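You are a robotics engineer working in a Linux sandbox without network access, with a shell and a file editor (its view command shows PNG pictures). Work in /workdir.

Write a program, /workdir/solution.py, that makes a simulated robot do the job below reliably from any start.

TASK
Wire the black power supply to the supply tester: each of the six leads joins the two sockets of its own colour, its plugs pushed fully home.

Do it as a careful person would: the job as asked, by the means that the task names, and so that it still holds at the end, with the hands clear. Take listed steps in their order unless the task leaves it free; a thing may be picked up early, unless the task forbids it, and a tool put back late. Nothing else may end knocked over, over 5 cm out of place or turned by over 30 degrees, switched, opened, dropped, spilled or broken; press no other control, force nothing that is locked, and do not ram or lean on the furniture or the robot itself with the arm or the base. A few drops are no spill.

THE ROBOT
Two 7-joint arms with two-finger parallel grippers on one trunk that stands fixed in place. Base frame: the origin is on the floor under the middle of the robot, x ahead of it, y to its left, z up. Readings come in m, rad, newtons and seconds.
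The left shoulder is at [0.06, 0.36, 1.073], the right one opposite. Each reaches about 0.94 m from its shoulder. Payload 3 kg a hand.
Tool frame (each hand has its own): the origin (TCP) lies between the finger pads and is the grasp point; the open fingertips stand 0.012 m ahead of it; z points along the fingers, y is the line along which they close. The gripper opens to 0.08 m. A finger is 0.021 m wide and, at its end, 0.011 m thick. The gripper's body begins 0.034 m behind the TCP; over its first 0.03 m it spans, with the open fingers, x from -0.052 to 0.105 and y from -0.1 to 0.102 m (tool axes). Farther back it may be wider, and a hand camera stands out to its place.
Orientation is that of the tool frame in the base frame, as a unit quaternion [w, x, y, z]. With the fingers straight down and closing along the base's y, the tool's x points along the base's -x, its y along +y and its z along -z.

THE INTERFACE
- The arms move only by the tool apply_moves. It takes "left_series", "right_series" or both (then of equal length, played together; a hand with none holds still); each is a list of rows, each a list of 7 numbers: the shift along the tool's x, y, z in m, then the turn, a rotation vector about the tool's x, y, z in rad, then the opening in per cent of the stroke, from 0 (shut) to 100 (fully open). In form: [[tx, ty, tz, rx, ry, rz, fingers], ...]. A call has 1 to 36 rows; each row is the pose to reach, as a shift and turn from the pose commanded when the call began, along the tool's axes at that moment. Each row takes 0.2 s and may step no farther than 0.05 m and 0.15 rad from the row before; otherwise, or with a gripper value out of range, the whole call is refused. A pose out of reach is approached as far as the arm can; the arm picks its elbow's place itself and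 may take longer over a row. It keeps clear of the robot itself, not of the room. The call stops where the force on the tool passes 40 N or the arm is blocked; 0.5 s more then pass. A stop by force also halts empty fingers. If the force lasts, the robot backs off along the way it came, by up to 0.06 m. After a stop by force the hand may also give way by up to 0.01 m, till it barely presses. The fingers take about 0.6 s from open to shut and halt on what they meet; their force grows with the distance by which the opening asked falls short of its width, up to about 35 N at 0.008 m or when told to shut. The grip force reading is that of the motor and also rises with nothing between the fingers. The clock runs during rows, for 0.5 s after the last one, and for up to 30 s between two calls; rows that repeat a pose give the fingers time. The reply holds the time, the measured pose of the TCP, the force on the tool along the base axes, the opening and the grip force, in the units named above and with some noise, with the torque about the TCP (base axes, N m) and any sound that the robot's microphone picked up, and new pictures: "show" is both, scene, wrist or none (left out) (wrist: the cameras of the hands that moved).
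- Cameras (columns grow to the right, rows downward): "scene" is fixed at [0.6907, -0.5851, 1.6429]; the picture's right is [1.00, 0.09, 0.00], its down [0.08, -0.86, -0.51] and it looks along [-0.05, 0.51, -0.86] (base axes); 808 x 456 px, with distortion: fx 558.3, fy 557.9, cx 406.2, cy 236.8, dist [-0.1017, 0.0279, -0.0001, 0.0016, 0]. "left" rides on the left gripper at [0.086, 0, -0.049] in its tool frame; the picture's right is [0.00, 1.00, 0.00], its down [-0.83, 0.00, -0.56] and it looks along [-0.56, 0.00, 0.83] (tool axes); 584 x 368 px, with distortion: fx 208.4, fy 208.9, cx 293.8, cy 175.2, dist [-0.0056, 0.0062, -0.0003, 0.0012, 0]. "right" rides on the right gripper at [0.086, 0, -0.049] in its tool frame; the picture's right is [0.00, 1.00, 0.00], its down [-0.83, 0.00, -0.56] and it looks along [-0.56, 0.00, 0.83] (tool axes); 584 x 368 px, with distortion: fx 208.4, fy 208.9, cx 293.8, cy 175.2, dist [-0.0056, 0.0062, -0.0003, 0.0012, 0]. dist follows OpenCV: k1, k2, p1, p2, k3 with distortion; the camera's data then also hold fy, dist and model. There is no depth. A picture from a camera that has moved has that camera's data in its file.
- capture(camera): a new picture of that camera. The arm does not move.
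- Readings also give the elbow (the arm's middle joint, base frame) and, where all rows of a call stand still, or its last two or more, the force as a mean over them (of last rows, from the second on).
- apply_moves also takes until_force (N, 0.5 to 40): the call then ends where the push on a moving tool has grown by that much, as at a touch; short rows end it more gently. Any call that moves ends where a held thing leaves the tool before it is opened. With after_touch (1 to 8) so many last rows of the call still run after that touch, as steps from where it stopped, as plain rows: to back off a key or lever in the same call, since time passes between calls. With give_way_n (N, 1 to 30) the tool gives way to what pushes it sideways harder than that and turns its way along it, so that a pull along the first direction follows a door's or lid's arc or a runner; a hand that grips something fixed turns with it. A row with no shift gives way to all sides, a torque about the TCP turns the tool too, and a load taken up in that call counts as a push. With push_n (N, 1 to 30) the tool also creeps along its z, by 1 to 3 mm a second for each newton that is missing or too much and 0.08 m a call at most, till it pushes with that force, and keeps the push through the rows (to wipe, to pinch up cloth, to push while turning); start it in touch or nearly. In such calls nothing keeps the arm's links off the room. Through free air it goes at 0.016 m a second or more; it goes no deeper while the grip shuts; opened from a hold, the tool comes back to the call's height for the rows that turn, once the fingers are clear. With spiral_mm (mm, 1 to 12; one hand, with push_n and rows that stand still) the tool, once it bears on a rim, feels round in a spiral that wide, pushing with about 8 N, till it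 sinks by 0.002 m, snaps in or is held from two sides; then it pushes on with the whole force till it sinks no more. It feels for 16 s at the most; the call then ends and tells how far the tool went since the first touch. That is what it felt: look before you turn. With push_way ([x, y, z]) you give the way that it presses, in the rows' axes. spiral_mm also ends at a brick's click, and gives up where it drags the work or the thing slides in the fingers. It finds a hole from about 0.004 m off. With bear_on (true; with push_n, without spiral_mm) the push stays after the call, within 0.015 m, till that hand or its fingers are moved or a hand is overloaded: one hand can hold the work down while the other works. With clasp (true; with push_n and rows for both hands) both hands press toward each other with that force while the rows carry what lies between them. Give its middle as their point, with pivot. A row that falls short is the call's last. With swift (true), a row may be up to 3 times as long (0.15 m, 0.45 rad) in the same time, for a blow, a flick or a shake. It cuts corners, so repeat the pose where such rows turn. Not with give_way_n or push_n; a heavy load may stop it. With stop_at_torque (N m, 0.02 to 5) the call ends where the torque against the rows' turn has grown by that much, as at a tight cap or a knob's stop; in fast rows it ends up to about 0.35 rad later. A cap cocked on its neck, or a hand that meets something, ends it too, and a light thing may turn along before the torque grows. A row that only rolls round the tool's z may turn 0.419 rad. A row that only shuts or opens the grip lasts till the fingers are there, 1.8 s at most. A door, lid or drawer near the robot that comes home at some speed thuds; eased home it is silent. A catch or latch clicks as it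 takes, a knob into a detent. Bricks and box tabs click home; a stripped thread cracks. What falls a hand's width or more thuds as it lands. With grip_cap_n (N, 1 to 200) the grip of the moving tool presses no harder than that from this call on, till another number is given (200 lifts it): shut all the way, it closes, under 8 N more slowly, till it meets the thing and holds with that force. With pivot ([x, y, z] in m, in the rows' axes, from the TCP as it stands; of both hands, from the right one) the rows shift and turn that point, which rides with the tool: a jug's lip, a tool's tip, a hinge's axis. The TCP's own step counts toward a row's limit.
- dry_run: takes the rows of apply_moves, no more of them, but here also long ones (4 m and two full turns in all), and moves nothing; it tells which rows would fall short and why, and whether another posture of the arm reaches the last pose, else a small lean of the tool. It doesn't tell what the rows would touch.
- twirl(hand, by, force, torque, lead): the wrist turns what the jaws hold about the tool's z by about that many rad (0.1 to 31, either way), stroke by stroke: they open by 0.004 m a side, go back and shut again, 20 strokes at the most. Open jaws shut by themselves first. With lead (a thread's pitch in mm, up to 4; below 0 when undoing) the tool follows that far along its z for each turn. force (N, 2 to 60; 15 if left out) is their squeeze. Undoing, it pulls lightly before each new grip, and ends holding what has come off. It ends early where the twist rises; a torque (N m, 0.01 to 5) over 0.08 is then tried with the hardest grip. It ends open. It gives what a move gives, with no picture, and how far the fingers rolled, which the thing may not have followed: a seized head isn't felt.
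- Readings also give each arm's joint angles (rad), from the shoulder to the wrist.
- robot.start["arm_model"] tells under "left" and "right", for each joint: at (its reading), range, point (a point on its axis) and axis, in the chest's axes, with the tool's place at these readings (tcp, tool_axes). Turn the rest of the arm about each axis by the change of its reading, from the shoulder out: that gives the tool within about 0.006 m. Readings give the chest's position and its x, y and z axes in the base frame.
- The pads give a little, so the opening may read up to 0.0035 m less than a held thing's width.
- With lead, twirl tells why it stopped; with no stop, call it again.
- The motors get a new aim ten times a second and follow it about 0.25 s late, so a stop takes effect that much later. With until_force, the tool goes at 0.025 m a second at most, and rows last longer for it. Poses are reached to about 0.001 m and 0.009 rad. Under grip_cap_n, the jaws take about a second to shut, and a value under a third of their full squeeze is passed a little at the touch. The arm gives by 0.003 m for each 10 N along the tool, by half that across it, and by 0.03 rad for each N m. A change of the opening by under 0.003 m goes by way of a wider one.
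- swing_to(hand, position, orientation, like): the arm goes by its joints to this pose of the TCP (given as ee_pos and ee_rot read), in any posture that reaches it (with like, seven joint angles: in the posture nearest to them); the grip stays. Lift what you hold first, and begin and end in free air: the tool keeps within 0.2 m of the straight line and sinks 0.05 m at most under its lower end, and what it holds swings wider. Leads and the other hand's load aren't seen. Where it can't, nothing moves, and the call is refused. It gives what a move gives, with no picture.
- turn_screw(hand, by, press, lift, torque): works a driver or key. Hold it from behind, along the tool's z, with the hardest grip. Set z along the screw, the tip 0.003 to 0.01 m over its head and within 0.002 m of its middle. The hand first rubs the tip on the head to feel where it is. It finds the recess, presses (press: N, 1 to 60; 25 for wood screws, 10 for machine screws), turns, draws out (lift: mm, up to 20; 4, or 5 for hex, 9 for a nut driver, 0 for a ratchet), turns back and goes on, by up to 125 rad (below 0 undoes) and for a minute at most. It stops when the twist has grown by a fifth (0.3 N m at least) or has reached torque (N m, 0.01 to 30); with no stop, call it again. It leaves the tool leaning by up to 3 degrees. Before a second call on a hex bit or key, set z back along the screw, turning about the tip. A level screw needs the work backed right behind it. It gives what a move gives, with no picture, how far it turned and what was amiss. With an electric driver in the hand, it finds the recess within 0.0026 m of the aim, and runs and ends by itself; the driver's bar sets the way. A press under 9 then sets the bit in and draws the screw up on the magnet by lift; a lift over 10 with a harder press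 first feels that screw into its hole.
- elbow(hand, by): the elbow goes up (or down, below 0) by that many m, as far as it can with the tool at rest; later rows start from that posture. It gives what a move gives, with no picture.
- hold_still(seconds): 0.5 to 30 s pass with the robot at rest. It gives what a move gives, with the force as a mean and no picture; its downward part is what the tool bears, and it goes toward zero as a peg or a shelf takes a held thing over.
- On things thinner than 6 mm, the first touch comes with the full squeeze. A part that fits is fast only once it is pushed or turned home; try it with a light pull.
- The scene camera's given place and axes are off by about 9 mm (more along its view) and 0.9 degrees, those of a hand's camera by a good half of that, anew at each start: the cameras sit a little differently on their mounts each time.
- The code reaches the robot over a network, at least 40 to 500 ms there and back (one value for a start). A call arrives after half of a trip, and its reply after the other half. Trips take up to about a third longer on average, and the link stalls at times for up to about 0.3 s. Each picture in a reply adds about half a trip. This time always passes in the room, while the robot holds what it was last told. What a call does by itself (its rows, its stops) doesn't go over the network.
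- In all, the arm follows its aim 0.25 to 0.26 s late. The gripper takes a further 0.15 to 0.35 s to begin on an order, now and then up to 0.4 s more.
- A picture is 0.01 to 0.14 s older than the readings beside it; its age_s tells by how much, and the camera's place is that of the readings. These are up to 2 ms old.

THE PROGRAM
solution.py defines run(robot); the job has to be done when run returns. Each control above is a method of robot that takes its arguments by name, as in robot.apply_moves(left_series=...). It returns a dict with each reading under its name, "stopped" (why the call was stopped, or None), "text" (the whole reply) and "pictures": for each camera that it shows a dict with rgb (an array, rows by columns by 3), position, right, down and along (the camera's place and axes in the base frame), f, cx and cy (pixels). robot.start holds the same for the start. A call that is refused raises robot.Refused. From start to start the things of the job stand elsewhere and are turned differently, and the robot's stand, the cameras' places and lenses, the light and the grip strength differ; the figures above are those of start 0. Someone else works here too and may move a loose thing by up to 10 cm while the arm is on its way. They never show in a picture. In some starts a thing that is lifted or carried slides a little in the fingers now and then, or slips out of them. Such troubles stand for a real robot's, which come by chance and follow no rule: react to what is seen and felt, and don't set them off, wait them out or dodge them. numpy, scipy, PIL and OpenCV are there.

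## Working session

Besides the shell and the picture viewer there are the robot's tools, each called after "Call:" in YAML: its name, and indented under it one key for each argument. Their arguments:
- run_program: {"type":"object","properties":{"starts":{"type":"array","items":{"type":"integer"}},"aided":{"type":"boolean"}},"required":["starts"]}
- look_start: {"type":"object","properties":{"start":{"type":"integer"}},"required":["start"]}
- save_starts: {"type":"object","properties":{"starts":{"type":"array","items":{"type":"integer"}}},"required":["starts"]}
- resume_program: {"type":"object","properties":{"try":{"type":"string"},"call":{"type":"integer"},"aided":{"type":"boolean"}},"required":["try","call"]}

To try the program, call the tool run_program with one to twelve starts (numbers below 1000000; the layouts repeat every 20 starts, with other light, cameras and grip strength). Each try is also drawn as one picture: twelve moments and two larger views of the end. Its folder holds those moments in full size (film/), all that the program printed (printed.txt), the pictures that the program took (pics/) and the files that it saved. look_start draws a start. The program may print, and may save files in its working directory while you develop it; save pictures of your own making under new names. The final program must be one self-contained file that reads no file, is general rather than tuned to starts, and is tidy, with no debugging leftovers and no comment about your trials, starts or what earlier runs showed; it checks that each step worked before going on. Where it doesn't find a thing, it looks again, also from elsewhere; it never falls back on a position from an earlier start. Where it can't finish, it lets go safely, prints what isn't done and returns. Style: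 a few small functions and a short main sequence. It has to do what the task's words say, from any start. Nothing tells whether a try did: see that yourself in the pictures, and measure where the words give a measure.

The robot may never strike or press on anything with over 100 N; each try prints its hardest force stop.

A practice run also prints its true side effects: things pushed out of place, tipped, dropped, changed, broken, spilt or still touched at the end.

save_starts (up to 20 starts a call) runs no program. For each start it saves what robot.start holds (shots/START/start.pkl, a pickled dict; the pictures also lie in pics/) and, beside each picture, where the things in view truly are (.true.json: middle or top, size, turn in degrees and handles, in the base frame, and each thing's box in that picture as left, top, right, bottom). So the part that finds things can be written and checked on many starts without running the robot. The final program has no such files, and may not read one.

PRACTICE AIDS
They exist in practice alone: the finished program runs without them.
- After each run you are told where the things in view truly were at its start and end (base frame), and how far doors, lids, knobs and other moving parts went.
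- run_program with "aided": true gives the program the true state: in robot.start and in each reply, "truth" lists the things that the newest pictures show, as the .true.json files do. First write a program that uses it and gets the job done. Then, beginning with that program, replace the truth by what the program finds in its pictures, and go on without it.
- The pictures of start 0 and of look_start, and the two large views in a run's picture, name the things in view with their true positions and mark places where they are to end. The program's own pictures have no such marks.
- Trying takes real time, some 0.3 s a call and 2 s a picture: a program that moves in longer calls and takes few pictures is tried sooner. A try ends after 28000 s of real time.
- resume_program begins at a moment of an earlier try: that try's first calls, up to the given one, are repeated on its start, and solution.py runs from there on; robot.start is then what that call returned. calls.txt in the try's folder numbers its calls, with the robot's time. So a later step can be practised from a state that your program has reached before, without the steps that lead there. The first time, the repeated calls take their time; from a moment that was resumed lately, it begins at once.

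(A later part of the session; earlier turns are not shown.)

View /workdir/v/scene0.png

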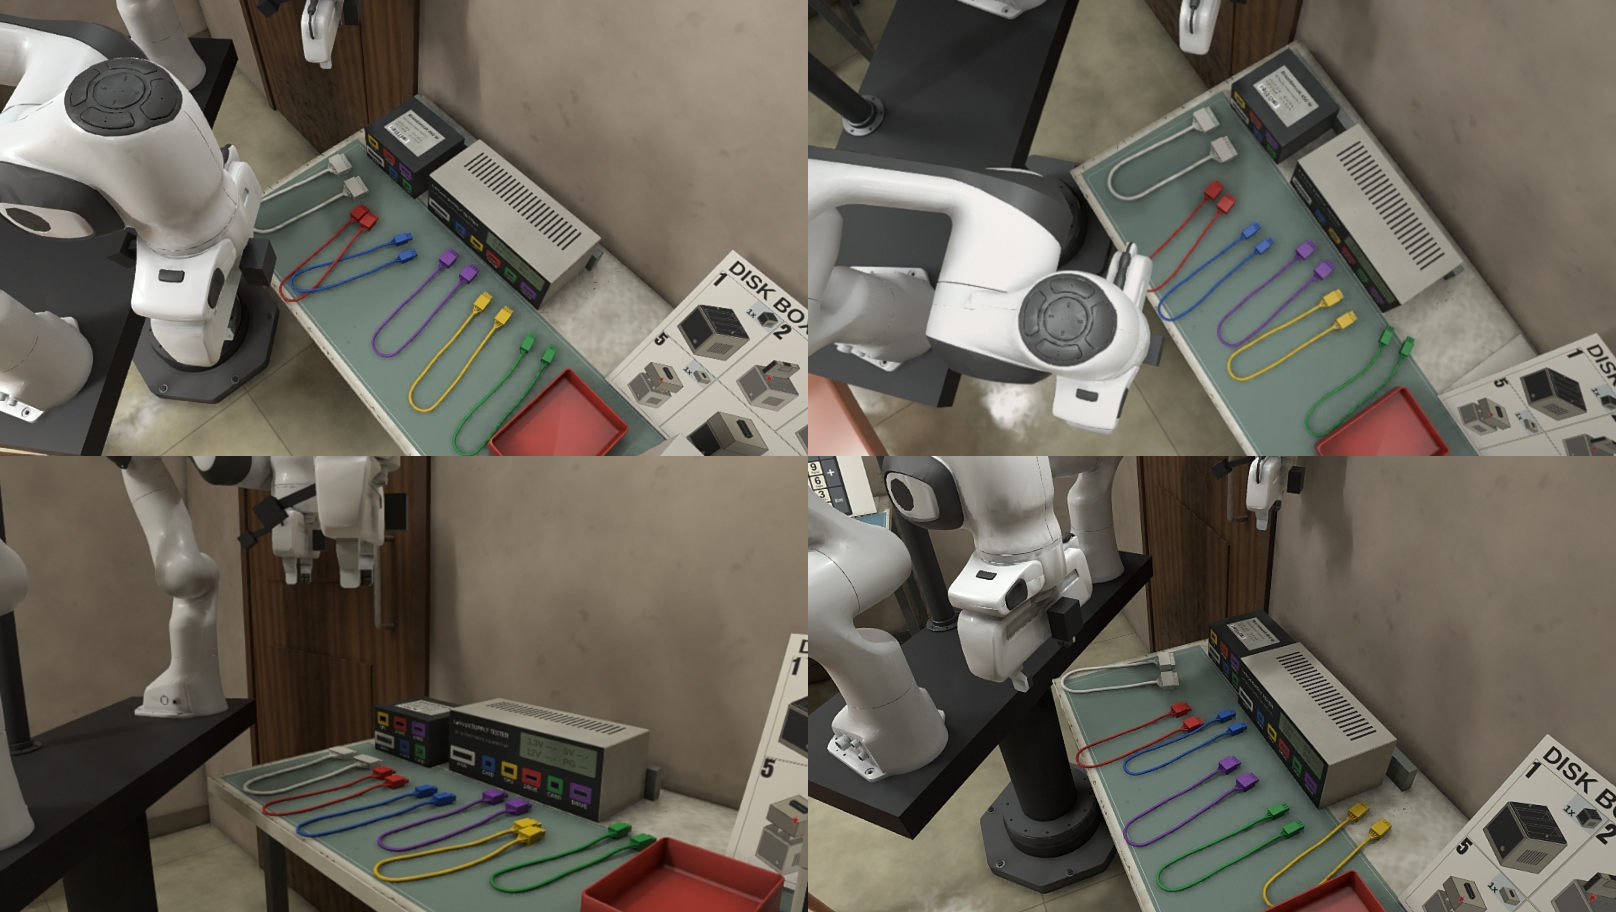

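View /workdir/v/scene4.png

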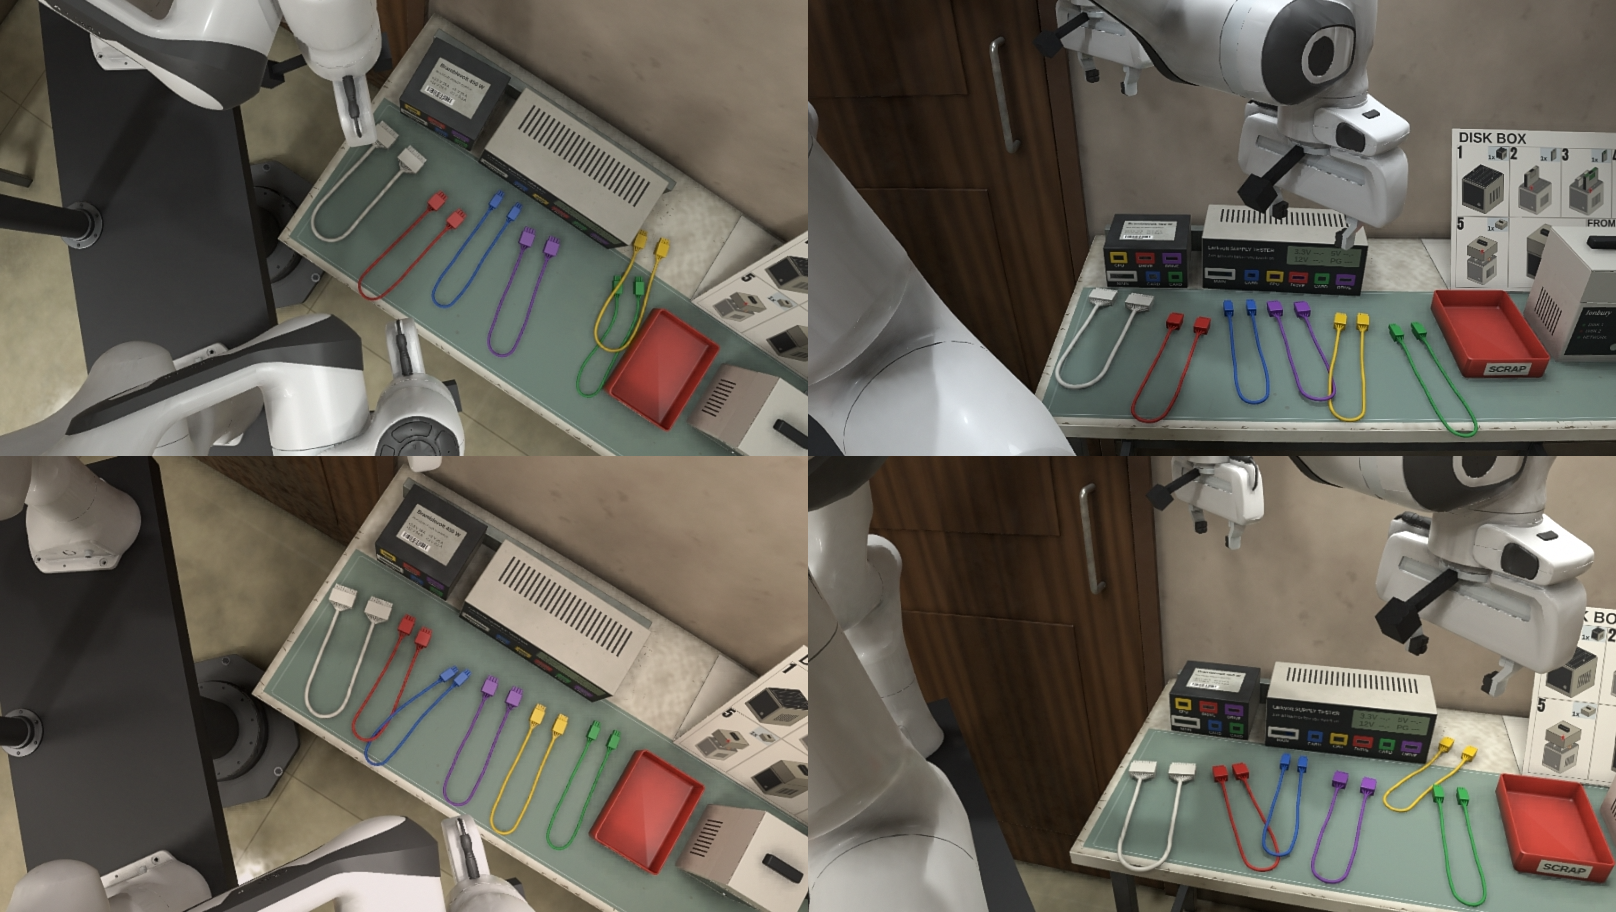

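View /workdir/v/scene8.png

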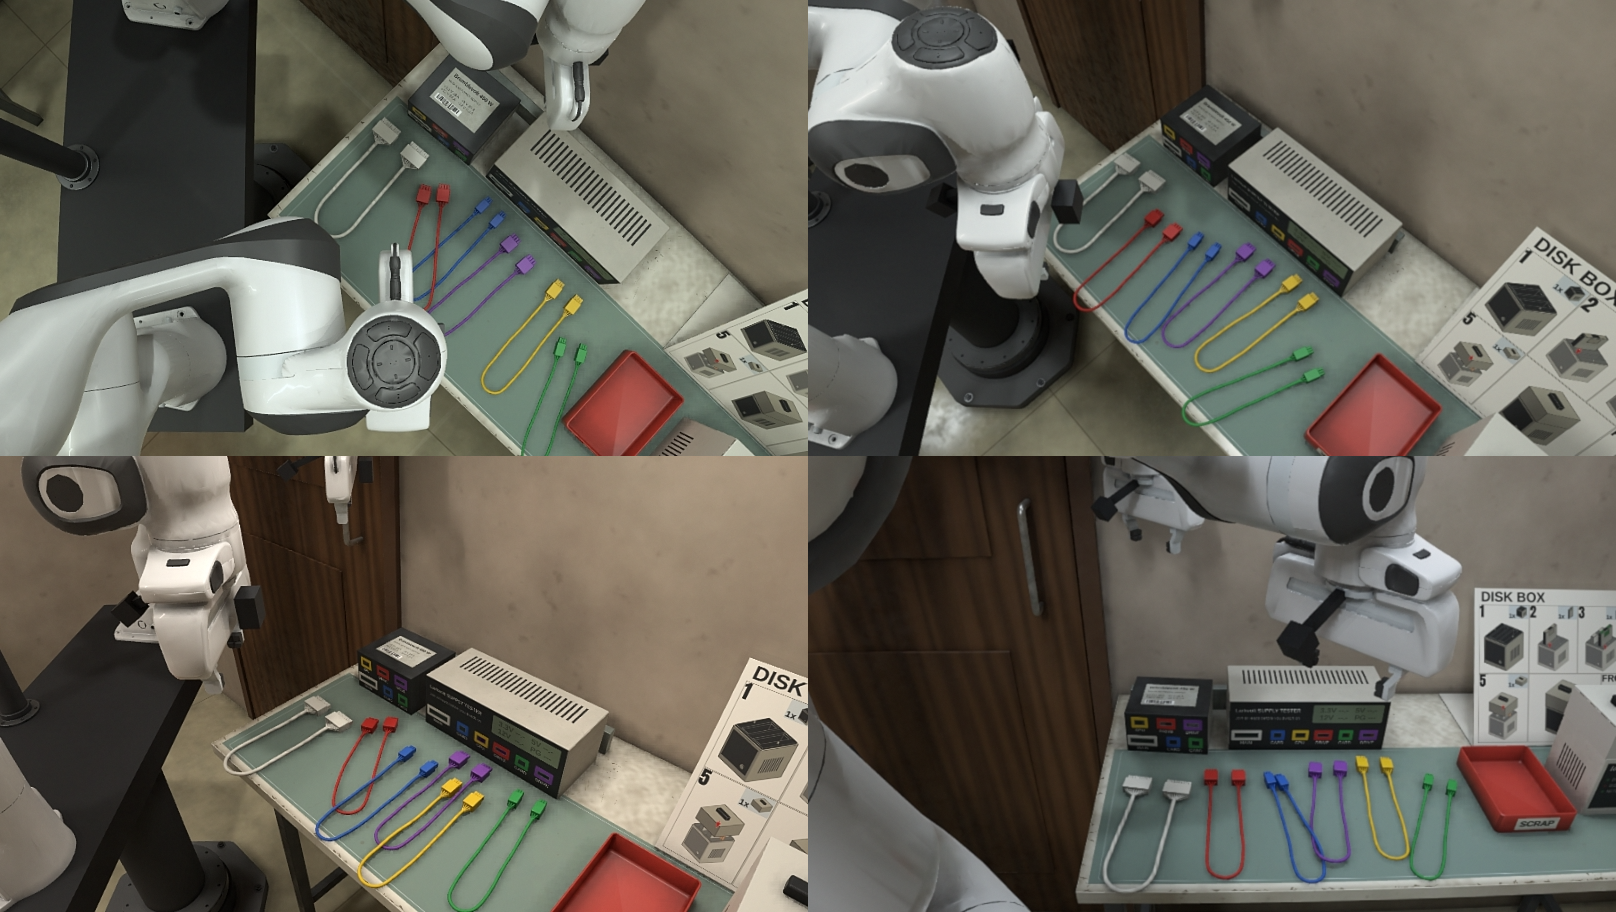

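View /workdir/v/scene12.png

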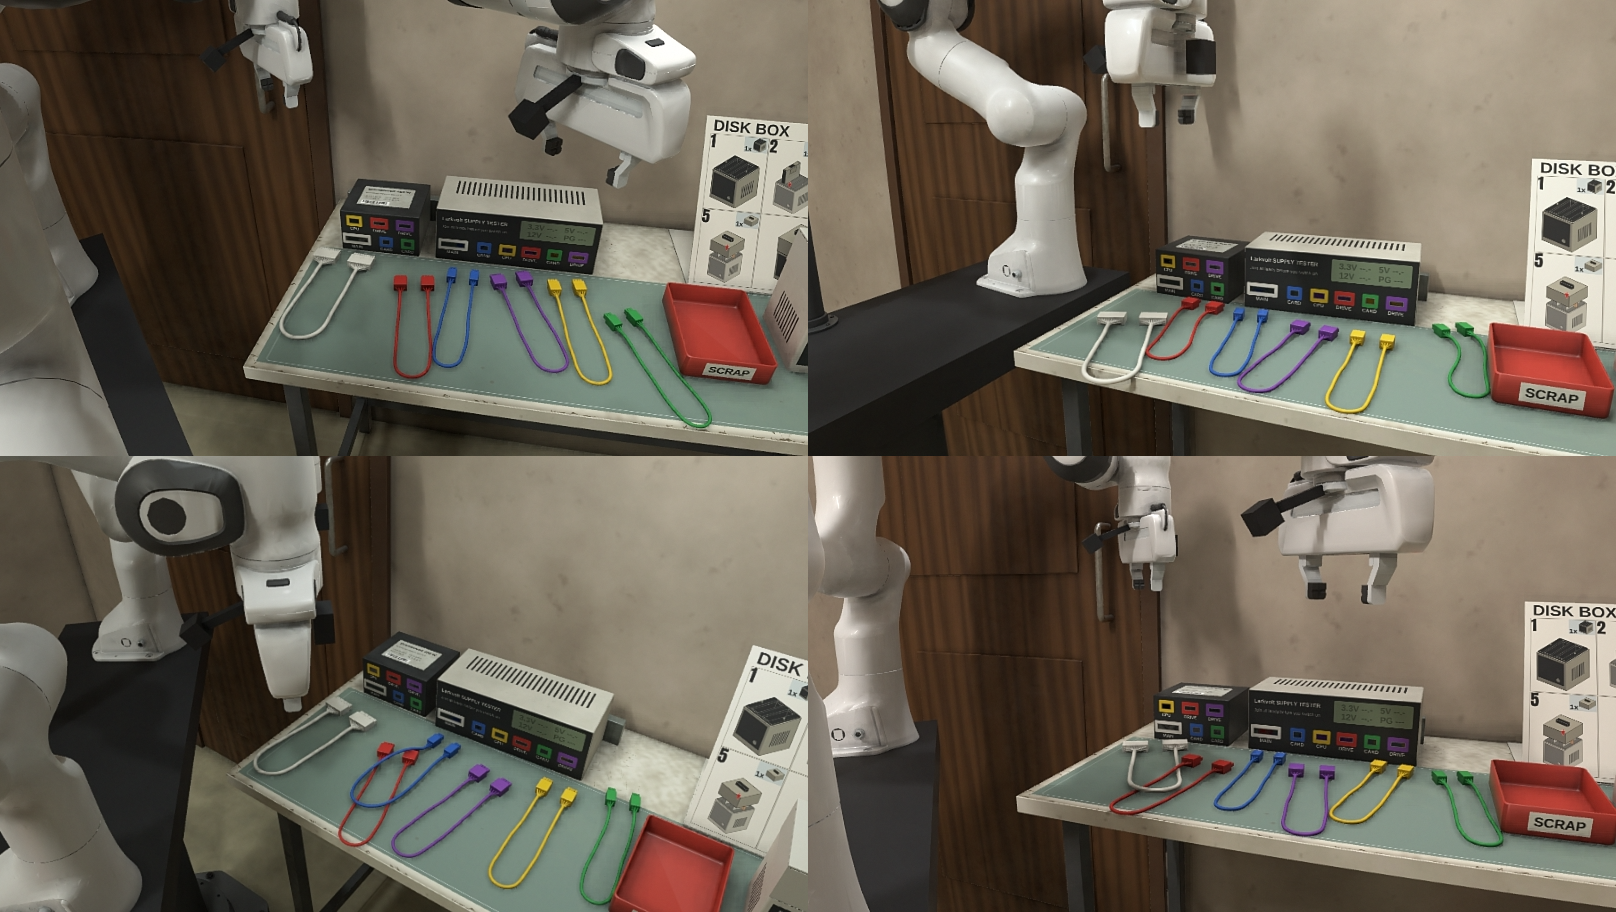

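View /workdir/v/scene16.png

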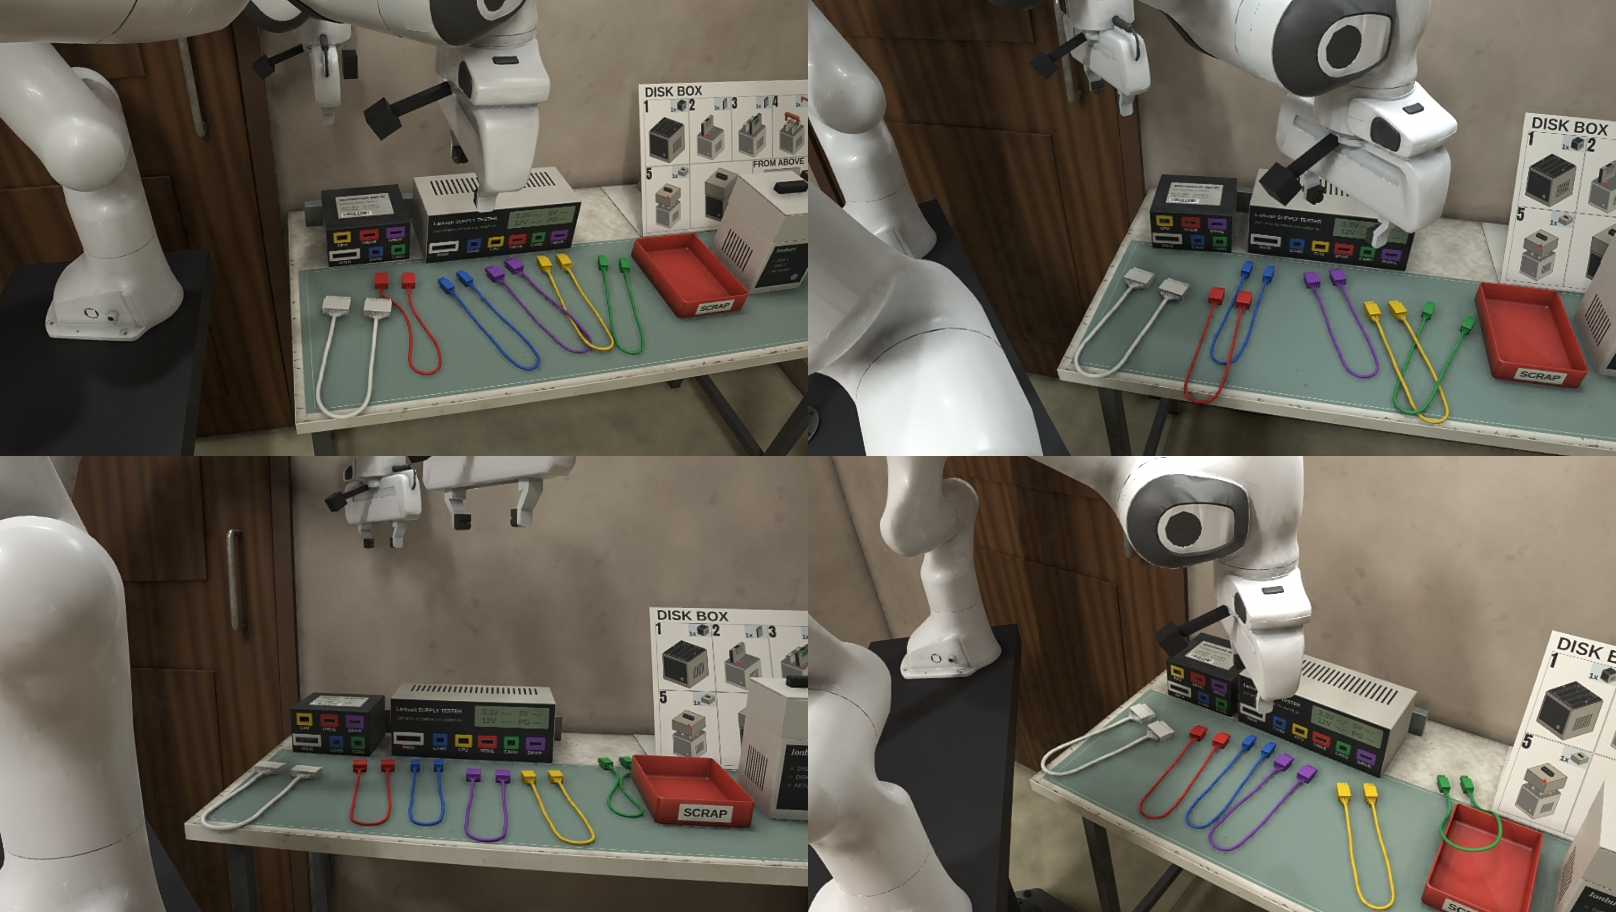

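```bash
cd /workdir; python3 -c "
import json,pickle
names=set()
for i in range(20):
    d={}
    for c in ['scene','left','right']:
        for t in json.load(open(f'shots/{i}/pics/000_{c}.true.json'))['things']:
            names.add(t['name'])
            d[(t['name'],tuple(t['centre']))]=t
    s=pickle.load(open(f'shots/{i}/start.pkl','rb'))
    print(i,'L',s['left_ee_pos'],s['left_ee_rot'],'R',s['right_ee_pos'],s['right_ee_rot'],s['chest position'])
    print('   ',' | '.join('%s %.3f %.3f %.3f y%d t%d'%(t['name'][:2],*t['centre'],t['yaw'],t.get('tilt',0)) for t in d.values() if 'plug' in t['name']))
    for t in d.values():
        if 'plug' not in t['name'] and 'lead' not in t['name']: print('    ',t)
print(names)
"
python3 -c "
import cv2, numpy as np
a=cv2.imread('/workdir/shots/18/pics/000_scene.png')[210:400,190:660]
b=cv2.imread('/workdir/shots/13/pics/000_scene.png')[220:410,270:740]
cv2.imwrite('/workdir/v/a.png',cv2.resize(np.vstack([a,b]),None,fx=3,fy=3,interpolation=cv2.INTER_CUBIC))
"
```

```text
0 L [0.504, 0.1475, 1.0353] [0.0, 0.0, 1.0, 0.0] R [0.4904, -0.3463, 1.1143] [0.0, 0.0, 1.0, 0.0] [0.0, -0.0001, 1.073]
    wh 0.492 0.112 0.747 y-54 t90 | wh 0.533 0.056 0.747 y-54 t90 | re 0.549 -0.003 0.747 y-36 t90 | re 0.570 -0.021 0.748 y-29 t87 | bl 0.636 -0.053 0.747 y-64 t90 | bl 0.648 -0.089 0.747 y-61 t90 | pu 0.725 -0.088 0.747 y-36 t90 | pu 0.763 -0.116 0.747 y-36 t90 | ye 0.789 -0.171 0.747 y-34 t90 | ye 0.826 -0.195 0.747 y-34 t90
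1 L [0.5076, 0.1453, 1.0592] [0.0, 0.0, 1.0, 0.0] R [0.5034, -0.3267, 1.0469] [0.0, 0.0, 1.0, 0.0] [-0.0001, 0.0001, 1.0731]
    wh 0.500 0.120 0.747 y-49 t90 | wh 0.546 0.068 0.747 y-49 t90 | re 0.546 -0.015 0.747 y-27 t90 | re 0.573 -0.035 0.747 y-25 t90 | bl 0.626 -0.075 0.747 y-40 t90 | bl 0.654 -0.097 0.747 y-40 t90 | pu 0.729 -0.088 0.747 y-37 t90 | pu 0.766 -0.117 0.747 y-37 t90 | ye 0.789 -0.164 0.747 y-48 t90 | ye 0.818 -0.197 0.747 y-48 t90
2 L [0.4065, 0.0559, 1.0679] [0.0, 0.0, 1.0, 0.0] R [0.5783, -0.3616, 1.0713] [0.0, 0.0, 1.0, 0.0] [-0.0, -0.0001, 1.073]
    wh 0.483 0.021 0.747 y-41 t90 | wh 0.536 -0.024 0.747 y-41 t90 | re 0.570 -0.077 0.747 y-45 t90 | re 0.594 -0.116 0.747 y-50 t90 | bl 0.642 -0.153 0.747 y-55 t90 | bl 0.670 -0.183 0.747 y-55 t90 | pu 0.745 -0.169 0.747 y-50 t90 | pu 0.776 -0.205 0.747 y-50 t90 | ye 0.779 -0.271 0.747 y-58 t90 | ye 0.782 -0.295 0.747 y-47 t90
3 L [0.5892, 0.1104, 1.0723] [0.0, 0.0, 1.0, 0.0] R [0.4372, -0.3752, 1.0478] [0.0, 0.0, 1.0, 0.0] [0.0001, -0.0001, 1.0731]
    wh 0.404 0.031 0.747 y-61 t90 | wh 0.437 -0.029 0.747 y-61 t90 | re 0.493 -0.103 0.747 y-39 t90 | re 0.530 -0.133 0.747 y-39 t90 | bl 0.580 -0.090 0.747 y-41 t90 | bl 0.610 -0.116 0.747 y-41 t90 | pu 0.624 -0.205 0.747 y-33 t90 | pu 0.664 -0.231 0.747 y-33 t90 | ye 0.850 -0.231 0.747 y-31 t90 | ye 0.887 -0.254 0.747 y-31 t90
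4 L [0.4079, 0.0457, 1.0805] [0.0, 0.0, 1.0, 0.0] R [0.4089, -0.3671, 1.0378] [0.0, 0.0, 1.0, 0.0] [0.0002, 0.0001, 1.0729]
    wh 0.432 0.048 0.747 y-53 t90 | wh 0.473 -0.008 0.747 y-53 t90 | re 0.504 -0.091 0.747 y-55 t90 | re 0.531 -0.130 0.747 y-55 t90 | bl 0.610 -0.111 0.747 y-46 t90 | bl 0.638 -0.139 0.747 y-46 t90 | pu 0.651 -0.189 0.747 y-32 t90 | pu 0.692 -0.215 0.747 y-32 t90 | ye 0.855 -0.234 0.748 y-32 t90 | ye 0.892 -0.257 0.747 y-32 t90
5 L [0.4843, 0.0299, 1.1391] [0.0, 0.0, 1.0, 0.0] R [0.4888, -0.342, 1.0499] [0.0, 0.0, 1.0, 0.0] [-0.0, 0.0002, 1.073]
    wh 0.451 0.062 0.747 y-57 t90 | wh 0.489 0.004 0.747 y-57 t90 | re 0.500 -0.079 0.747 y-58 t90 | re 0.525 -0.119 0.747 y-58 t90 | bl 0.590 -0.117 0.747 y-40 t90 | bl 0.621 -0.142 0.747 y-40 t90 | pu 0.648 -0.173 0.747 y-36 t90 | pu 0.681 -0.207 0.747 y-36 t90 | ye 0.700 -0.273 0.748 y-59 t88 | ye 0.726 -0.301 0.747 y-57 t90
6 L [0.6184, 0.2149, 1.0984] [0.0, 0.0, 1.0, 0.0] R [0.5584, -0.3851, 1.0477] [0.0, 0.0, 1.0, 0.0] [0.0002, -0.0002, 1.0729]
    wh 0.475 0.103 0.747 y-33 t90 | wh 0.532 0.065 0.747 y-33 t90 | re 0.575 0.025 0.747 y-38 t90 | re 0.599 -0.004 0.747 y-37 t90 | bl 0.627 -0.078 0.748 y-68 t89 | bl 0.648 -0.090 0.747 y-60 t90 | pu 0.695 -0.117 0.747 y-38 t90 | pu 0.732 -0.146 0.747 y-38 t90 | ye 0.765 -0.187 0.747 y-38 t90 | ye 0.799 -0.214 0.747 y-38 t90
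7 L [0.5782, 0.0563, 1.1341] [0.0, 0.0, 1.0, 0.0] R [0.5705, -0.3966, 1.1232] [0.0, 0.0, 1.0, 0.0] [-0.0, 0.0, 1.073]
    wh 0.415 0.041 0.747 y-37 t90 | wh 0.470 -0.001 0.747 y-37 t90 | re 0.523 -0.040 0.747 y-22 t90 | re 0.556 -0.054 0.747 y-17 t90 | bl 0.636 -0.074 0.747 y-46 t90 | bl 0.657 -0.096 0.747 y-44 t90 | pu 0.685 -0.163 0.747 y-53 t90 | pu 0.713 -0.200 0.747 y-53 t90 | ye 0.916 -0.195 0.747 y-72 t90 | ye 0.929 -0.237 0.747 y-72 t90
8 L [0.6577, 0.0518, 1.0501] [0.0, 0.0, 1.0, 0.0] R [0.4467, -0.299, 1.0825] [0.0, 0.0, 1.0, 0.0] [0.0002, -0.0, 1.073]
    wh 0.425 0.048 0.747 y-42 t90 | wh 0.476 0.002 0.747 y-42 t90 | re 0.494 -0.072 0.747 y-17 t90 | re 0.530 -0.071 0.748 y-10 t88 | bl 0.601 -0.092 0.747 y-47 t90 | bl 0.626 -0.120 0.747 y-44 t90 | pu 0.647 -0.163 0.747 y-51 t90 | pu 0.674 -0.202 0.747 y-51 t90 | ye 0.726 -0.249 0.747 y-41 t90 | ye 0.758 -0.278 0.747 y-41 t90
9 L [0.5851, 0.1982, 1.1241] [0.0, 0.0, 1.0, 0.0] R [0.4723, -0.2517, 1.0971] [0.0, 0.0, 1.0, 0.0] [0.0, 0.0, 1.073]
    wh 0.480 0.106 0.747 y-39 t90 | wh 0.534 0.063 0.747 y-39 t90 | re 0.544 -0.020 0.747 y-40 t90 | re 0.580 -0.050 0.747 y-40 t90 | bl 0.624 -0.069 0.747 y-34 t90 | bl 0.657 -0.091 0.747 y-34 t90 | pu 0.715 -0.091 0.747 y-44 t90 | pu 0.749 -0.124 0.747 y-44 t90 | ye 0.795 -0.153 0.747 y-53 t90 | ye 0.821 -0.188 0.747 y-53 t90
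10 L [0.5373, 0.1055, 1.1025] [0.0, 0.0, 1.0, 0.0] R [0.4261, -0.3152, 1.0596] [0.0, 0.0, 1.0, 0.0] [-0.0, -0.0, 1.0731]
    wh 0.462 -0.004 0.747 y-48 t90 | wh 0.508 -0.055 0.747 y-48 t90 | re 0.569 -0.069 0.747 y-24 t90 | re 0.609 -0.068 0.747 y-15 t90 | bl 0.635 -0.149 0.748 y-42 t88 | bl 0.671 -0.187 0.747 y-45 t90 | pu 0.725 -0.166 0.747 y-44 t90 | pu 0.759 -0.199 0.747 y-44 t90 | ye 0.705 -0.233 0.747 y-45 t90 | ye 0.737 -0.264 0.747 y-44 t90
11 L [0.623, 0.1055, 1.1199] [0.0, 0.0, 1.0, 0.0] R [0.5003, -0.3403, 1.1041] [0.0, 0.0, 1.0, 0.0] [0.0, 0.0, 1.073]
    wh 0.477 0.006 0.747 y-55 t90 | wh 0.517 -0.051 0.747 y-55 t90 | re 0.581 -0.068 0.747 y-47 t90 | re 0.613 -0.103 0.747 y-47 t90 | bl 0.646 -0.147 0.747 y-36 t90 | bl 0.656 -0.165 0.748 y-30 t88 | pu 0.723 -0.186 0.747 y-55 t90 | pu 0.757 -0.216 0.747 y-55 t90 | ye 0.794 -0.238 0.747 y-50 t90 | ye 0.822 -0.271 0.747 y-50 t90
12 L [0.4589, 0.1576, 1.0769] [0.0, 0.0, 1.0, 0.0] R [0.6228, -0.3056, 1.0987] [0.0, 0.0, 1.0, 0.0] [0.0001, 0.0, 1.0728]
    wh 0.509 0.147 0.747 y-51 t90 | wh 0.553 0.094 0.747 y-51 t90 | re 0.578 0.000 0.747 y-35 t90 | re 0.617 -0.027 0.747 y-35 t90 | bl 0.666 -0.033 0.747 y-45 t90 | bl 0.694 -0.061 0.747 y-45 t90 | pu 0.723 -0.094 0.747 y-24 t90 | pu 0.766 -0.114 0.747 y-24 t90 | ye 0.790 -0.162 0.747 y-34 t90 | ye 0.827 -0.187 0.747 y-34 t90
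13 L [0.2909, 0.4334, 1.1397] [0.0, 0.0, 1.0, 0.0] R [0.4785, 0.0798, 1.078] [0.0, 0.0, 1.0, 0.0] [0.0, 0.0001, 1.0729]
    wh 0.288 0.230 0.747 y21 t90 | wh 0.352 0.255 0.747 y21 t90 | re 0.375 0.347 0.747 y-5 t90 | re 0.422 0.342 0.747 y-5 t90 | bl 0.473 0.329 0.747 y11 t90 | bl 0.512 0.336 0.747 y10 t90 | pu 0.581 0.312 0.747 y-9 t90 | pu 0.628 0.304 0.747 y-9 t90 | ye 0.673 0.302 0.747 y-1 t90 | ye 0.717 0.301 0.747 y-1 t90
14 L [0.4075, 0.0501, 1.055] [0.0, 0.0, 1.0, 0.0] R [0.3793, -0.3522, 1.072] [0.0, 0.0, 1.0, 0.0] [0.0, 0.0001, 1.073]
    wh 0.451 0.013 0.747 y-54 t90 | wh 0.492 -0.043 0.747 y-54 t90 | re 0.523 -0.135 0.747 y-31 t90 | re 0.564 -0.159 0.747 y-31 t90 | bl 0.615 -0.124 0.748 y-54 t89 | bl 0.639 -0.156 0.747 y-54 t90 | pu 0.669 -0.221 0.747 y-57 t90 | pu 0.695 -0.261 0.747 y-57 t90 | ye 0.768 -0.276 0.747 y-45 t90 | ye 0.799 -0.307 0.747 y-45 t90
15 L [0.5302, 0.1188, 1.0335] [0.0, 0.0, 1.0, 0.0] R [0.5731, -0.3733, 1.0362] [0.0, 0.0, 1.0, 0.0] [-0.0002, -0.0001, 1.0732]
    wh 0.497 0.105 0.747 y-21 t90 | wh 0.564 0.084 0.747 y-19 t90 | re 0.557 -0.008 0.748 y-55 t88 | re 0.589 -0.056 0.747 y-59 t90 | bl 0.666 -0.033 0.747 y-45 t90 | bl 0.694 -0.061 0.747 y-45 t90 | pu 0.688 -0.121 0.747 y-37 t90 | pu 0.726 -0.150 0.747 y-37 t90 | ye 0.814 -0.165 0.747 y-58 t90 | ye 0.837 -0.202 0.747 y-58 t90
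16 L [0.4022, 0.4705, 1.0322] [0.0, 0.0, 1.0, 0.0] R [0.5305, 0.0759, 1.1209] [0.0, 0.0, 1.0, 0.0] [0.0002, -0.0002, 1.073]
    wh 0.391 0.292 0.747 y-13 t90 | wh 0.458 0.276 0.747 y-13 t90 | re 0.474 0.343 0.747 y-8 t90 | re 0.521 0.337 0.747 y-8 t90 | bl 0.586 0.313 0.747 y20 t90 | bl 0.623 0.326 0.747 y20 t90 | pu 0.680 0.331 0.747 y17 t90 | pu 0.722 0.347 0.747 y19 t90 | ye 0.777 0.344 0.747 y-1 t90 | ye 0.817 0.344 0.747 y0 t90
17 L [0.4073, 0.0523, 1.0727] [0.0, 0.0, 1.0, 0.0] R [0.4769, -0.3631, 1.0732] [0.0, 0.0, 1.0, 0.0] [0.0, 0.0001, 1.073]
    wh 0.402 0.006 0.747 y-59 t90 | wh 0.438 -0.053 0.747 y-59 t90 | re 0.490 -0.107 0.747 y-47 t90 | re 0.522 -0.142 0.747 y-48 t90 | bl 0.574 -0.080 0.747 y-52 t90 | bl 0.597 -0.112 0.747 y-52 t90 | pu 0.651 -0.168 0.747 y-26 t90 | pu 0.694 -0.188 0.747 y-26 t90 | ye 0.681 -0.283 0.748 y-28 t90 | ye 0.718 -0.306 0.748 y-23 t87
18 L [0.6291, 0.0404, 1.1242] [0.0, 0.0, 1.0, 0.0] R [0.4878, -0.395, 1.139] [0.0, 0.0, 1.0, 0.0] [-0.0001, -0.0, 1.073]
    wh 0.381 0.018 0.747 y-52 t90 | wh 0.423 -0.037 0.747 y-52 t90 | re 0.514 -0.061 0.747 y-34 t90 | re 0.553 -0.088 0.747 y-34 t90 | bl 0.591 -0.115 0.747 y-37 t90 | bl 0.623 -0.139 0.747 y-37 t90 | pu 0.642 -0.207 0.747 y-44 t90 | pu 0.676 -0.240 0.747 y-44 t90 | ye 0.706 -0.269 0.747 y-35 t90 | ye 0.742 -0.294 0.747 y-35 t90
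19 L [0.5436, 0.0967, 1.0702] [0.0, 0.0, 1.0, 0.0] R [0.524, -0.3319, 1.0472] [0.0, 0.0, 1.0, 0.0] [-0.0002, 0.0001, 1.073]
    wh 0.417 0.032 0.747 y-68 t90 | wh 0.443 -0.032 0.747 y-68 t90 | re 0.512 -0.055 0.747 y-40 t90 | re 0.548 -0.085 0.747 y-40 t90 | bl 0.595 -0.104 0.747 y-45 t90 | bl 0.623 -0.132 0.747 y-45 t90 | pu 0.639 -0.169 0.747 y-53 t90 | pu 0.667 -0.207 0.747 y-53 t90 | ye 0.711 -0.265 0.747 y-16 t90 | ye 0.753 -0.277 0.747 y-16 t90
{'white lead', 'yellow lead', 'purple plug', 'blue lead', 'red plug', 'white plug', 'purple lead', 'green lead', 'blue plug', 'red lead', 'yellow plug'}
```

View /workdir/v/a.png

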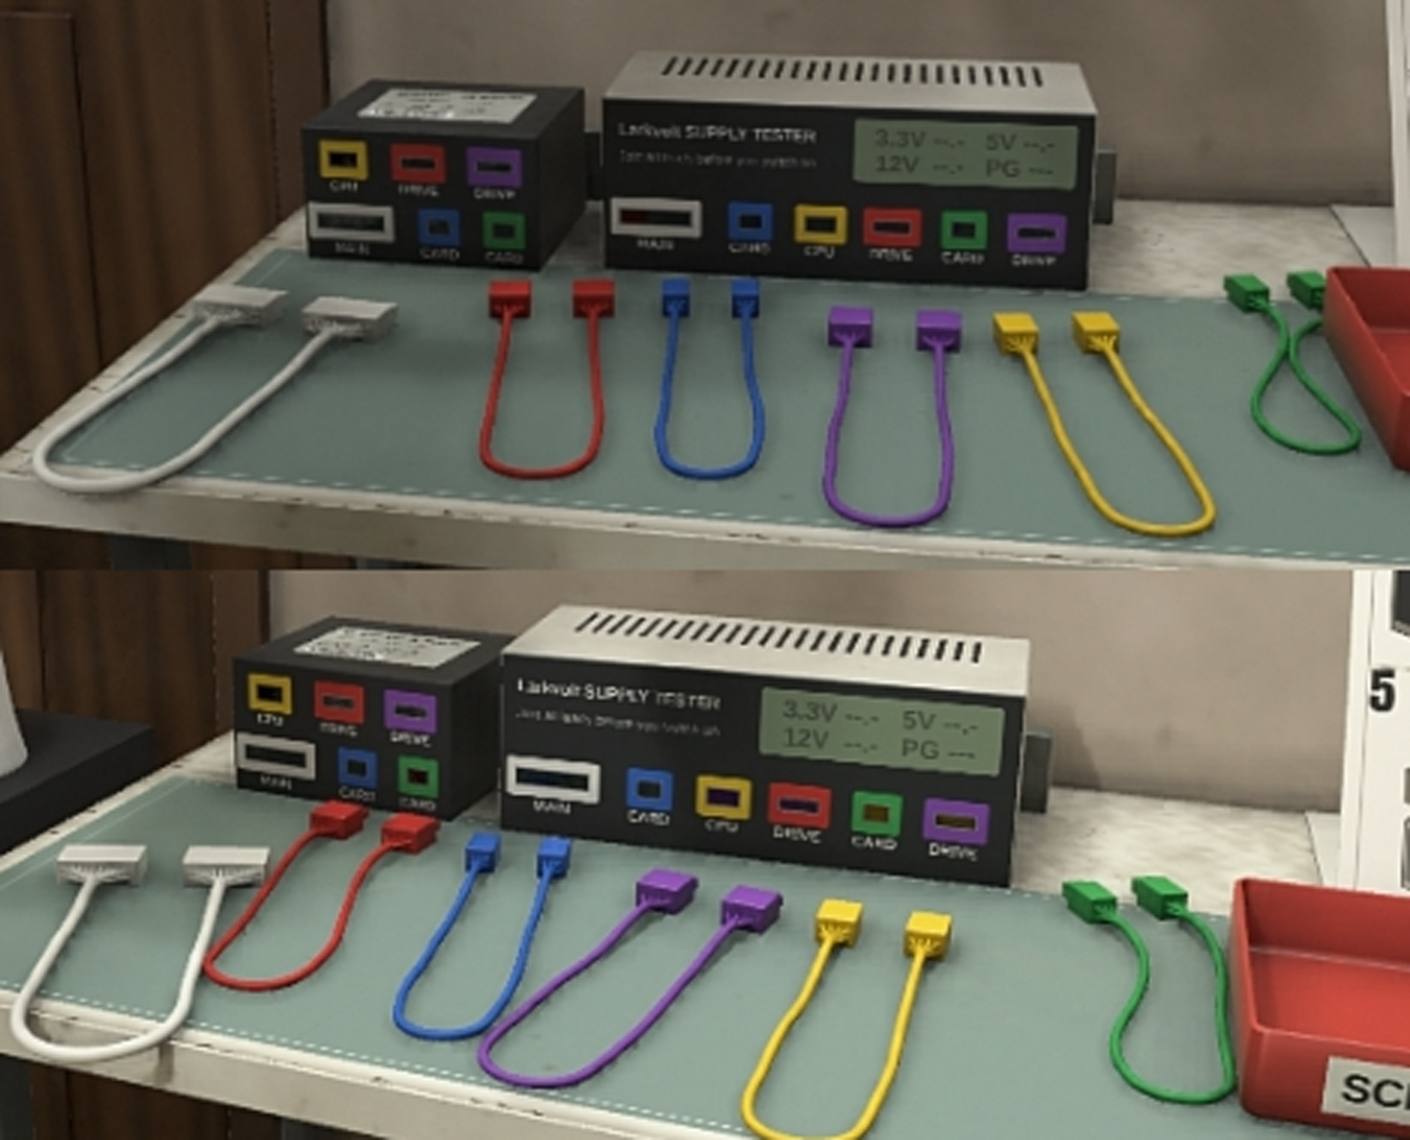

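```bash
mkdir -p /workdir/dev; cd /workdir/dev; cat > base.py <<'EOF'
import pickle, time
import numpy as np, cv2
from scipy.spatial.transform import Rotation as Rot

def rot(q): return Rot.from_quat([q[1],q[2],q[3],q[0]]).as_matrix()
def quat(R):
    q=Rot.from_matrix(R).as_quat(); return [float(q[3]),*map(float,q[:3])]
def toolR(head, tilt, far=True):
    """head: direction (deg) the plug points in; tilt: fingers lean forward by this; far: camera on the far side."""
    h,t=np.radians(head),np.radians(tilt)
    n=np.array([np.cos(h),np.sin(h),0]); up=np.array([0,0,1.])
    z=n*np.sin(t)-up*np.cos(t); x=n*np.cos(t)+up*np.sin(t)
    if not far: x=-x
    return np.column_stack([x,np.cross(z,x),z])
class Rig:
    def __init__(s,robot):
        s.r=robot; s.last=robot.start; s.open={'left':100,'right':100}; s.log=[]
        for h in s.open:
            w=s.last[h+'_width']
            if w<0.078: s.open[h]=0 if s.last[h+'_grip_force']>5 else w/0.0008
    def pose(s,h): return np.array(s.last[h+'_ee_pos']),rot(s.last[h+'_ee_rot'])
    def move(s,h,p=None,R=None,op=None,step=0.04,astep=0.12,extra=0,**kw):
        p0,R0=s.pose(h)
        p=p0 if p is None else np.array(p,float); R=R0 if R is None else R
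        if op is not None: s.open[h]=op
        d=R0.T@(p-p0); w=Rot.from_matrix(R0.T@R).as_rotvec()
        n=int(max(1,np.ceil(np.linalg.norm(d)/step),np.ceil(np.linalg.norm(w)/astep)))
        if n>36:
            s.move(h,(p+p0)/2,R0@Rot.from_rotvec(w/2).as_matrix(),op,step,astep)
            return s.move(h,p,R,op,step,astep,extra,**kw)
        rows=[[*map(float,d*k/n),*map(float,w*k/n),float(s.open[h])] for k in range(1,n+1)]
        rows+=[rows[-1]]*min(extra,36-n)
        s.last=s.r.apply_moves(**{h+'_series':rows},**kw)
        p1,R1=s.pose(h)
        print('move',h,np.round(p,4),'err mm',np.round((p1-p)*1e3,1),'rot %.3f'%Rot.from_matrix(R.T@R1).magnitude(),'F',s.last[h+'_ft_force'],'w',s.last[h+'_width'],'stop',s.last['stopped'],'q',s.last[h+'_joint angles'])
        return s.last
    def snap(s,cam,tag=''):
        r=s.r.capture(camera=cam); pic=r['pictures'][cam]
        s.log.append(dict(tag=tag,cam=cam,pic=pic,read={k:v for k,v in s.last.items() if k not in('pictures','arm_model')},truth=r.get('truth')))
        return pic
    def save(s): pickle.dump(s.log,open('log.pkl','wb'))
EOF
cat > e1.py <<'EOF'
def run(robot):
    g=Rig(robot)
    r=robot.capture(camera='left'); print({k:v for k,v in r.items() if k!='pictures'})
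    H=52; n=np.array([np.cos(np.radians(H)),np.sin(np.radians(H)),0]); u=np.array([n[1],-n[0],0])
    g.move('left',[0.35,0.3,1.1])
    # right hand, camera on the near side
    g.move('right',[0.6,-0.1,1.0],toolR(H,0,False),show='none'); g.snap('right','over'); g.snap('scene')
    for p,t in [([0.56,0.02,0.86],15),([0.65,-0.06,0.84],20),([0.76,-0.13,0.84],20),([0.74,-0.09,0.80],10),([0.74,-0.09,0.80],-20)]:
        g.move('right',p,toolR(H,t,False)); g.snap('right','near')
    print(g.last['text'])
    g.move('right',[0.6,-0.2,1.0],toolR(H,0,False))
    g.move('right',[0.5,-0.12,1.05],toolR(0,0,False))
    g.move('left',[0.5,0.10,1.05],toolR(-90,56,False)); g.snap('left','side'); g.snap('right')
    g.save()
EOF
cat > mk <<'EOF'
#!/bin/bash
cd /workdir/dev; cat "$@" > ../solution.py
EOF
chmod +x mk; ./mk base.py e1.py
```

```text
(no output)
```

Call:
run_program:
  starts: [0]
  aided: true

```text
start 0: the program ran to its end; ended at 32 s after 20 calls; force stops 1, the hardest at 40 N; side effects: none; picture: runs/002_start0/film.png
truly, at the start (base frame, m): white lead middle [0.411, 0.011, 0.744]; white plug middle [0.492, 0.112, 0.747], turned -54.0 degrees; white plug middle [0.533, 0.056, 0.747], turned -54.0 degrees; red lead middle [0.492, -0.114, 0.745]; red plug middle [0.549, -0.003, 0.747], turned -36.0 degrees; red plug middle [0.57, -0.021, 0.748], turned -29.0 degrees; blue lead middle [0.533, -0.125, 0.745]; blue plug middle [0.636, -0.053, 0.747], turned -64.0 degrees; blue plug middle [0.648, -0.089, 0.747], turned -61.0 degrees; purple lead middle [0.671, -0.201, 0.743]; purple plug middle [0.725, -0.088, 0.747], turned -36.0 degrees; purple plug middle [0.763, -0.116, 0.747], turned -36.0 degrees; yellow lead middle [0.739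, -0.285, 0.743]; yellow plug middle [0.789, -0.171, 0.747], turned -34.0 degrees; yellow plug middle [0.826, -0.195, 0.747], turned -34.0 degrees; green lead middle [0.817, -0.351, 0.743]
truly, at the end (base frame, m): white lead middle [0.411, 0.011, 0.744]; white plug middle [0.492, 0.112, 0.747], turned -54.0 degrees; white plug middle [0.533, 0.056, 0.747], turned -54.0 degrees; red lead middle [0.492, -0.114, 0.745]; red plug middle [0.549, -0.003, 0.747], turned -36.0 degrees; red plug middle [0.57, -0.021, 0.748], turned -29.0 degrees; blue lead middle [0.533, -0.125, 0.745]; blue plug middle [0.636, -0.053, 0.747], turned -64.0 degrees; blue plug middle [0.648, -0.089, 0.747], turned -61.0 degrees; purple lead middle [0.671, -0.201, 0.743]; purple plug middle [0.725, -0.088, 0.747], turned -36.0 degrees; purple plug middle [0.763, -0.116, 0.747], turned -36.0 degrees; yellow lead middle [0.739, -0.285, 0.743]; yellow plug middle [0.789, -0.171, 0.747], turned -34.0 degrees; yellow plug middle [0.826, -0.195, 0.747], turned -34.0 degrees; green lead middle [0.817, -0.351, 0.743]
err mm [-3.1 -0.2 -0.5] rot 0.005 F [-0.6, 0.0, -0.2] w 0.0802 stop None q [0.271, 0.222, 0.19, 1.976, -0.058, 0.949, -0.419]
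move right [0.56 0.02 0.86] err mm [0.9 0.9 3.6] rot 0.007 F [0.9, -1.3, -0.1] w 0.0802 stop None q [0.412, 0.473, 0.225, 2.107, -0.072, 0.319, -0.237]
move right [ 0.65 -0.06  0.84] err mm [ 2.2  0.4 -0.6] rot 0.007 F [-0.5, 0.0, 0.5] w 0.0802 stop None q [0.14, 0.614, 0.321, 1.993, -0.017, 0.257, -0.52]
move right [ 0.76 -0.13  0.84] err mm [-3.4 -0.6  0.2] rot 0.002 F [-1.0, 0.8, -0.3] w 0.0802 stop None q [0.005, 0.785, 0.33, 1.67, -0.023, 0.44, -0.677]
move right [ 0.74 -0.09  0.8 ] err mm [ 3.3  3.7 -1.4] rot 0.005 F [-0.8, -0.1, 0.5] w 0.0802 stop None q [0.195, 0.885, 0.206, 1.517, -0.103, 0.604, -0.51]
move right [ 0.74 -0.09  0.8 ] err mm [ 1.9 -3.4 10.5] rot 0.252 F [-2.3, -2.6, 1.9] w 0.0802 stop stopped in row 5 (right hand): the force on the tool passed its limit at 40 N (the readings are from after the stop); the commanded pose is now the measured one q [0.302, 0.956, 0.117, 1.26, -0.169, 1.018, -0.428]
time: 19.5
left_ee_pos: [0.3472, 0.3004, 1.096]
left_ee_rot: [0.0, -0.001, 1.0, 0.0]
left_ft_force: [0.4, 0.3, 0.1]
left_ft_torque: [-0.04, 0.03, 0.01]
left_width: 0.08
left_grip_force: 0.1
left_joint angles: [0.257, -0.86, -0.044, 2.74, -0.035, 1.26, 0.239]
left_elbow: [-0.1218, 0.4114, 1.3407]
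right_ee_pos: [0.7419, -0.0934, 0.8105]
right_ee_rot: [-0.044, -0.433, 0.9, -0.021]
right_ft_force: [-2.3, -2.6, 1.9]
right_ft_torque: [0.24, -0.05, 0.01]
right_width: 0.0802
right_grip_force: 0.1
right_joint angles: [0.302, 0.956, 0.117, 1.26, -0.169, 1.018, -0.428]
right_elbow: [0.3497, -0.2631, 1.1875]
right joints allow a turn about the tool's z of: [2.793, -3.491]
chest position: [0.0, -0.0, 1.073]
chest axes: [[1.0, 0.0001, 0.0001], [-0.0001, 1.0, -0.0001], [-0.0001, 0.0001, 1.0]]
stops so far: 1, the hardest at 40 N
stopped in row 5 (right hand): the force on the tool passed its limit at 40 N (the readings are from after the stop); the commanded pose is now the measured one
move right [ 0.6 -0.2  1. ] err mm [2.6 2.  2.9] rot 0.010 F [0.3, 0.2, -0.2] w 0.0802 stop None q [0.131, 0.134, 0.166, 2.082, -0.037, 0.934, -0.59]
move right [ 0.5  -0.12  1.05] err mm [-2.4  1.7 -0.8] rot 0.005 F [0.5, 0.9, -0.3] w 0.0802 stop None q [0.236, -0.119, 0.264, 2.262, 0.037, 1.0, 0.475]
move left [0.5  0.1  1.05] err mm [ 0.8 -0.6  0.7] rot 0.003 F [0.2, -0.4, 0.4] w 0.08 stop None q [1.737, -0.707, -1.33, 2.515, 0.494, 0.478, -1.644]
```

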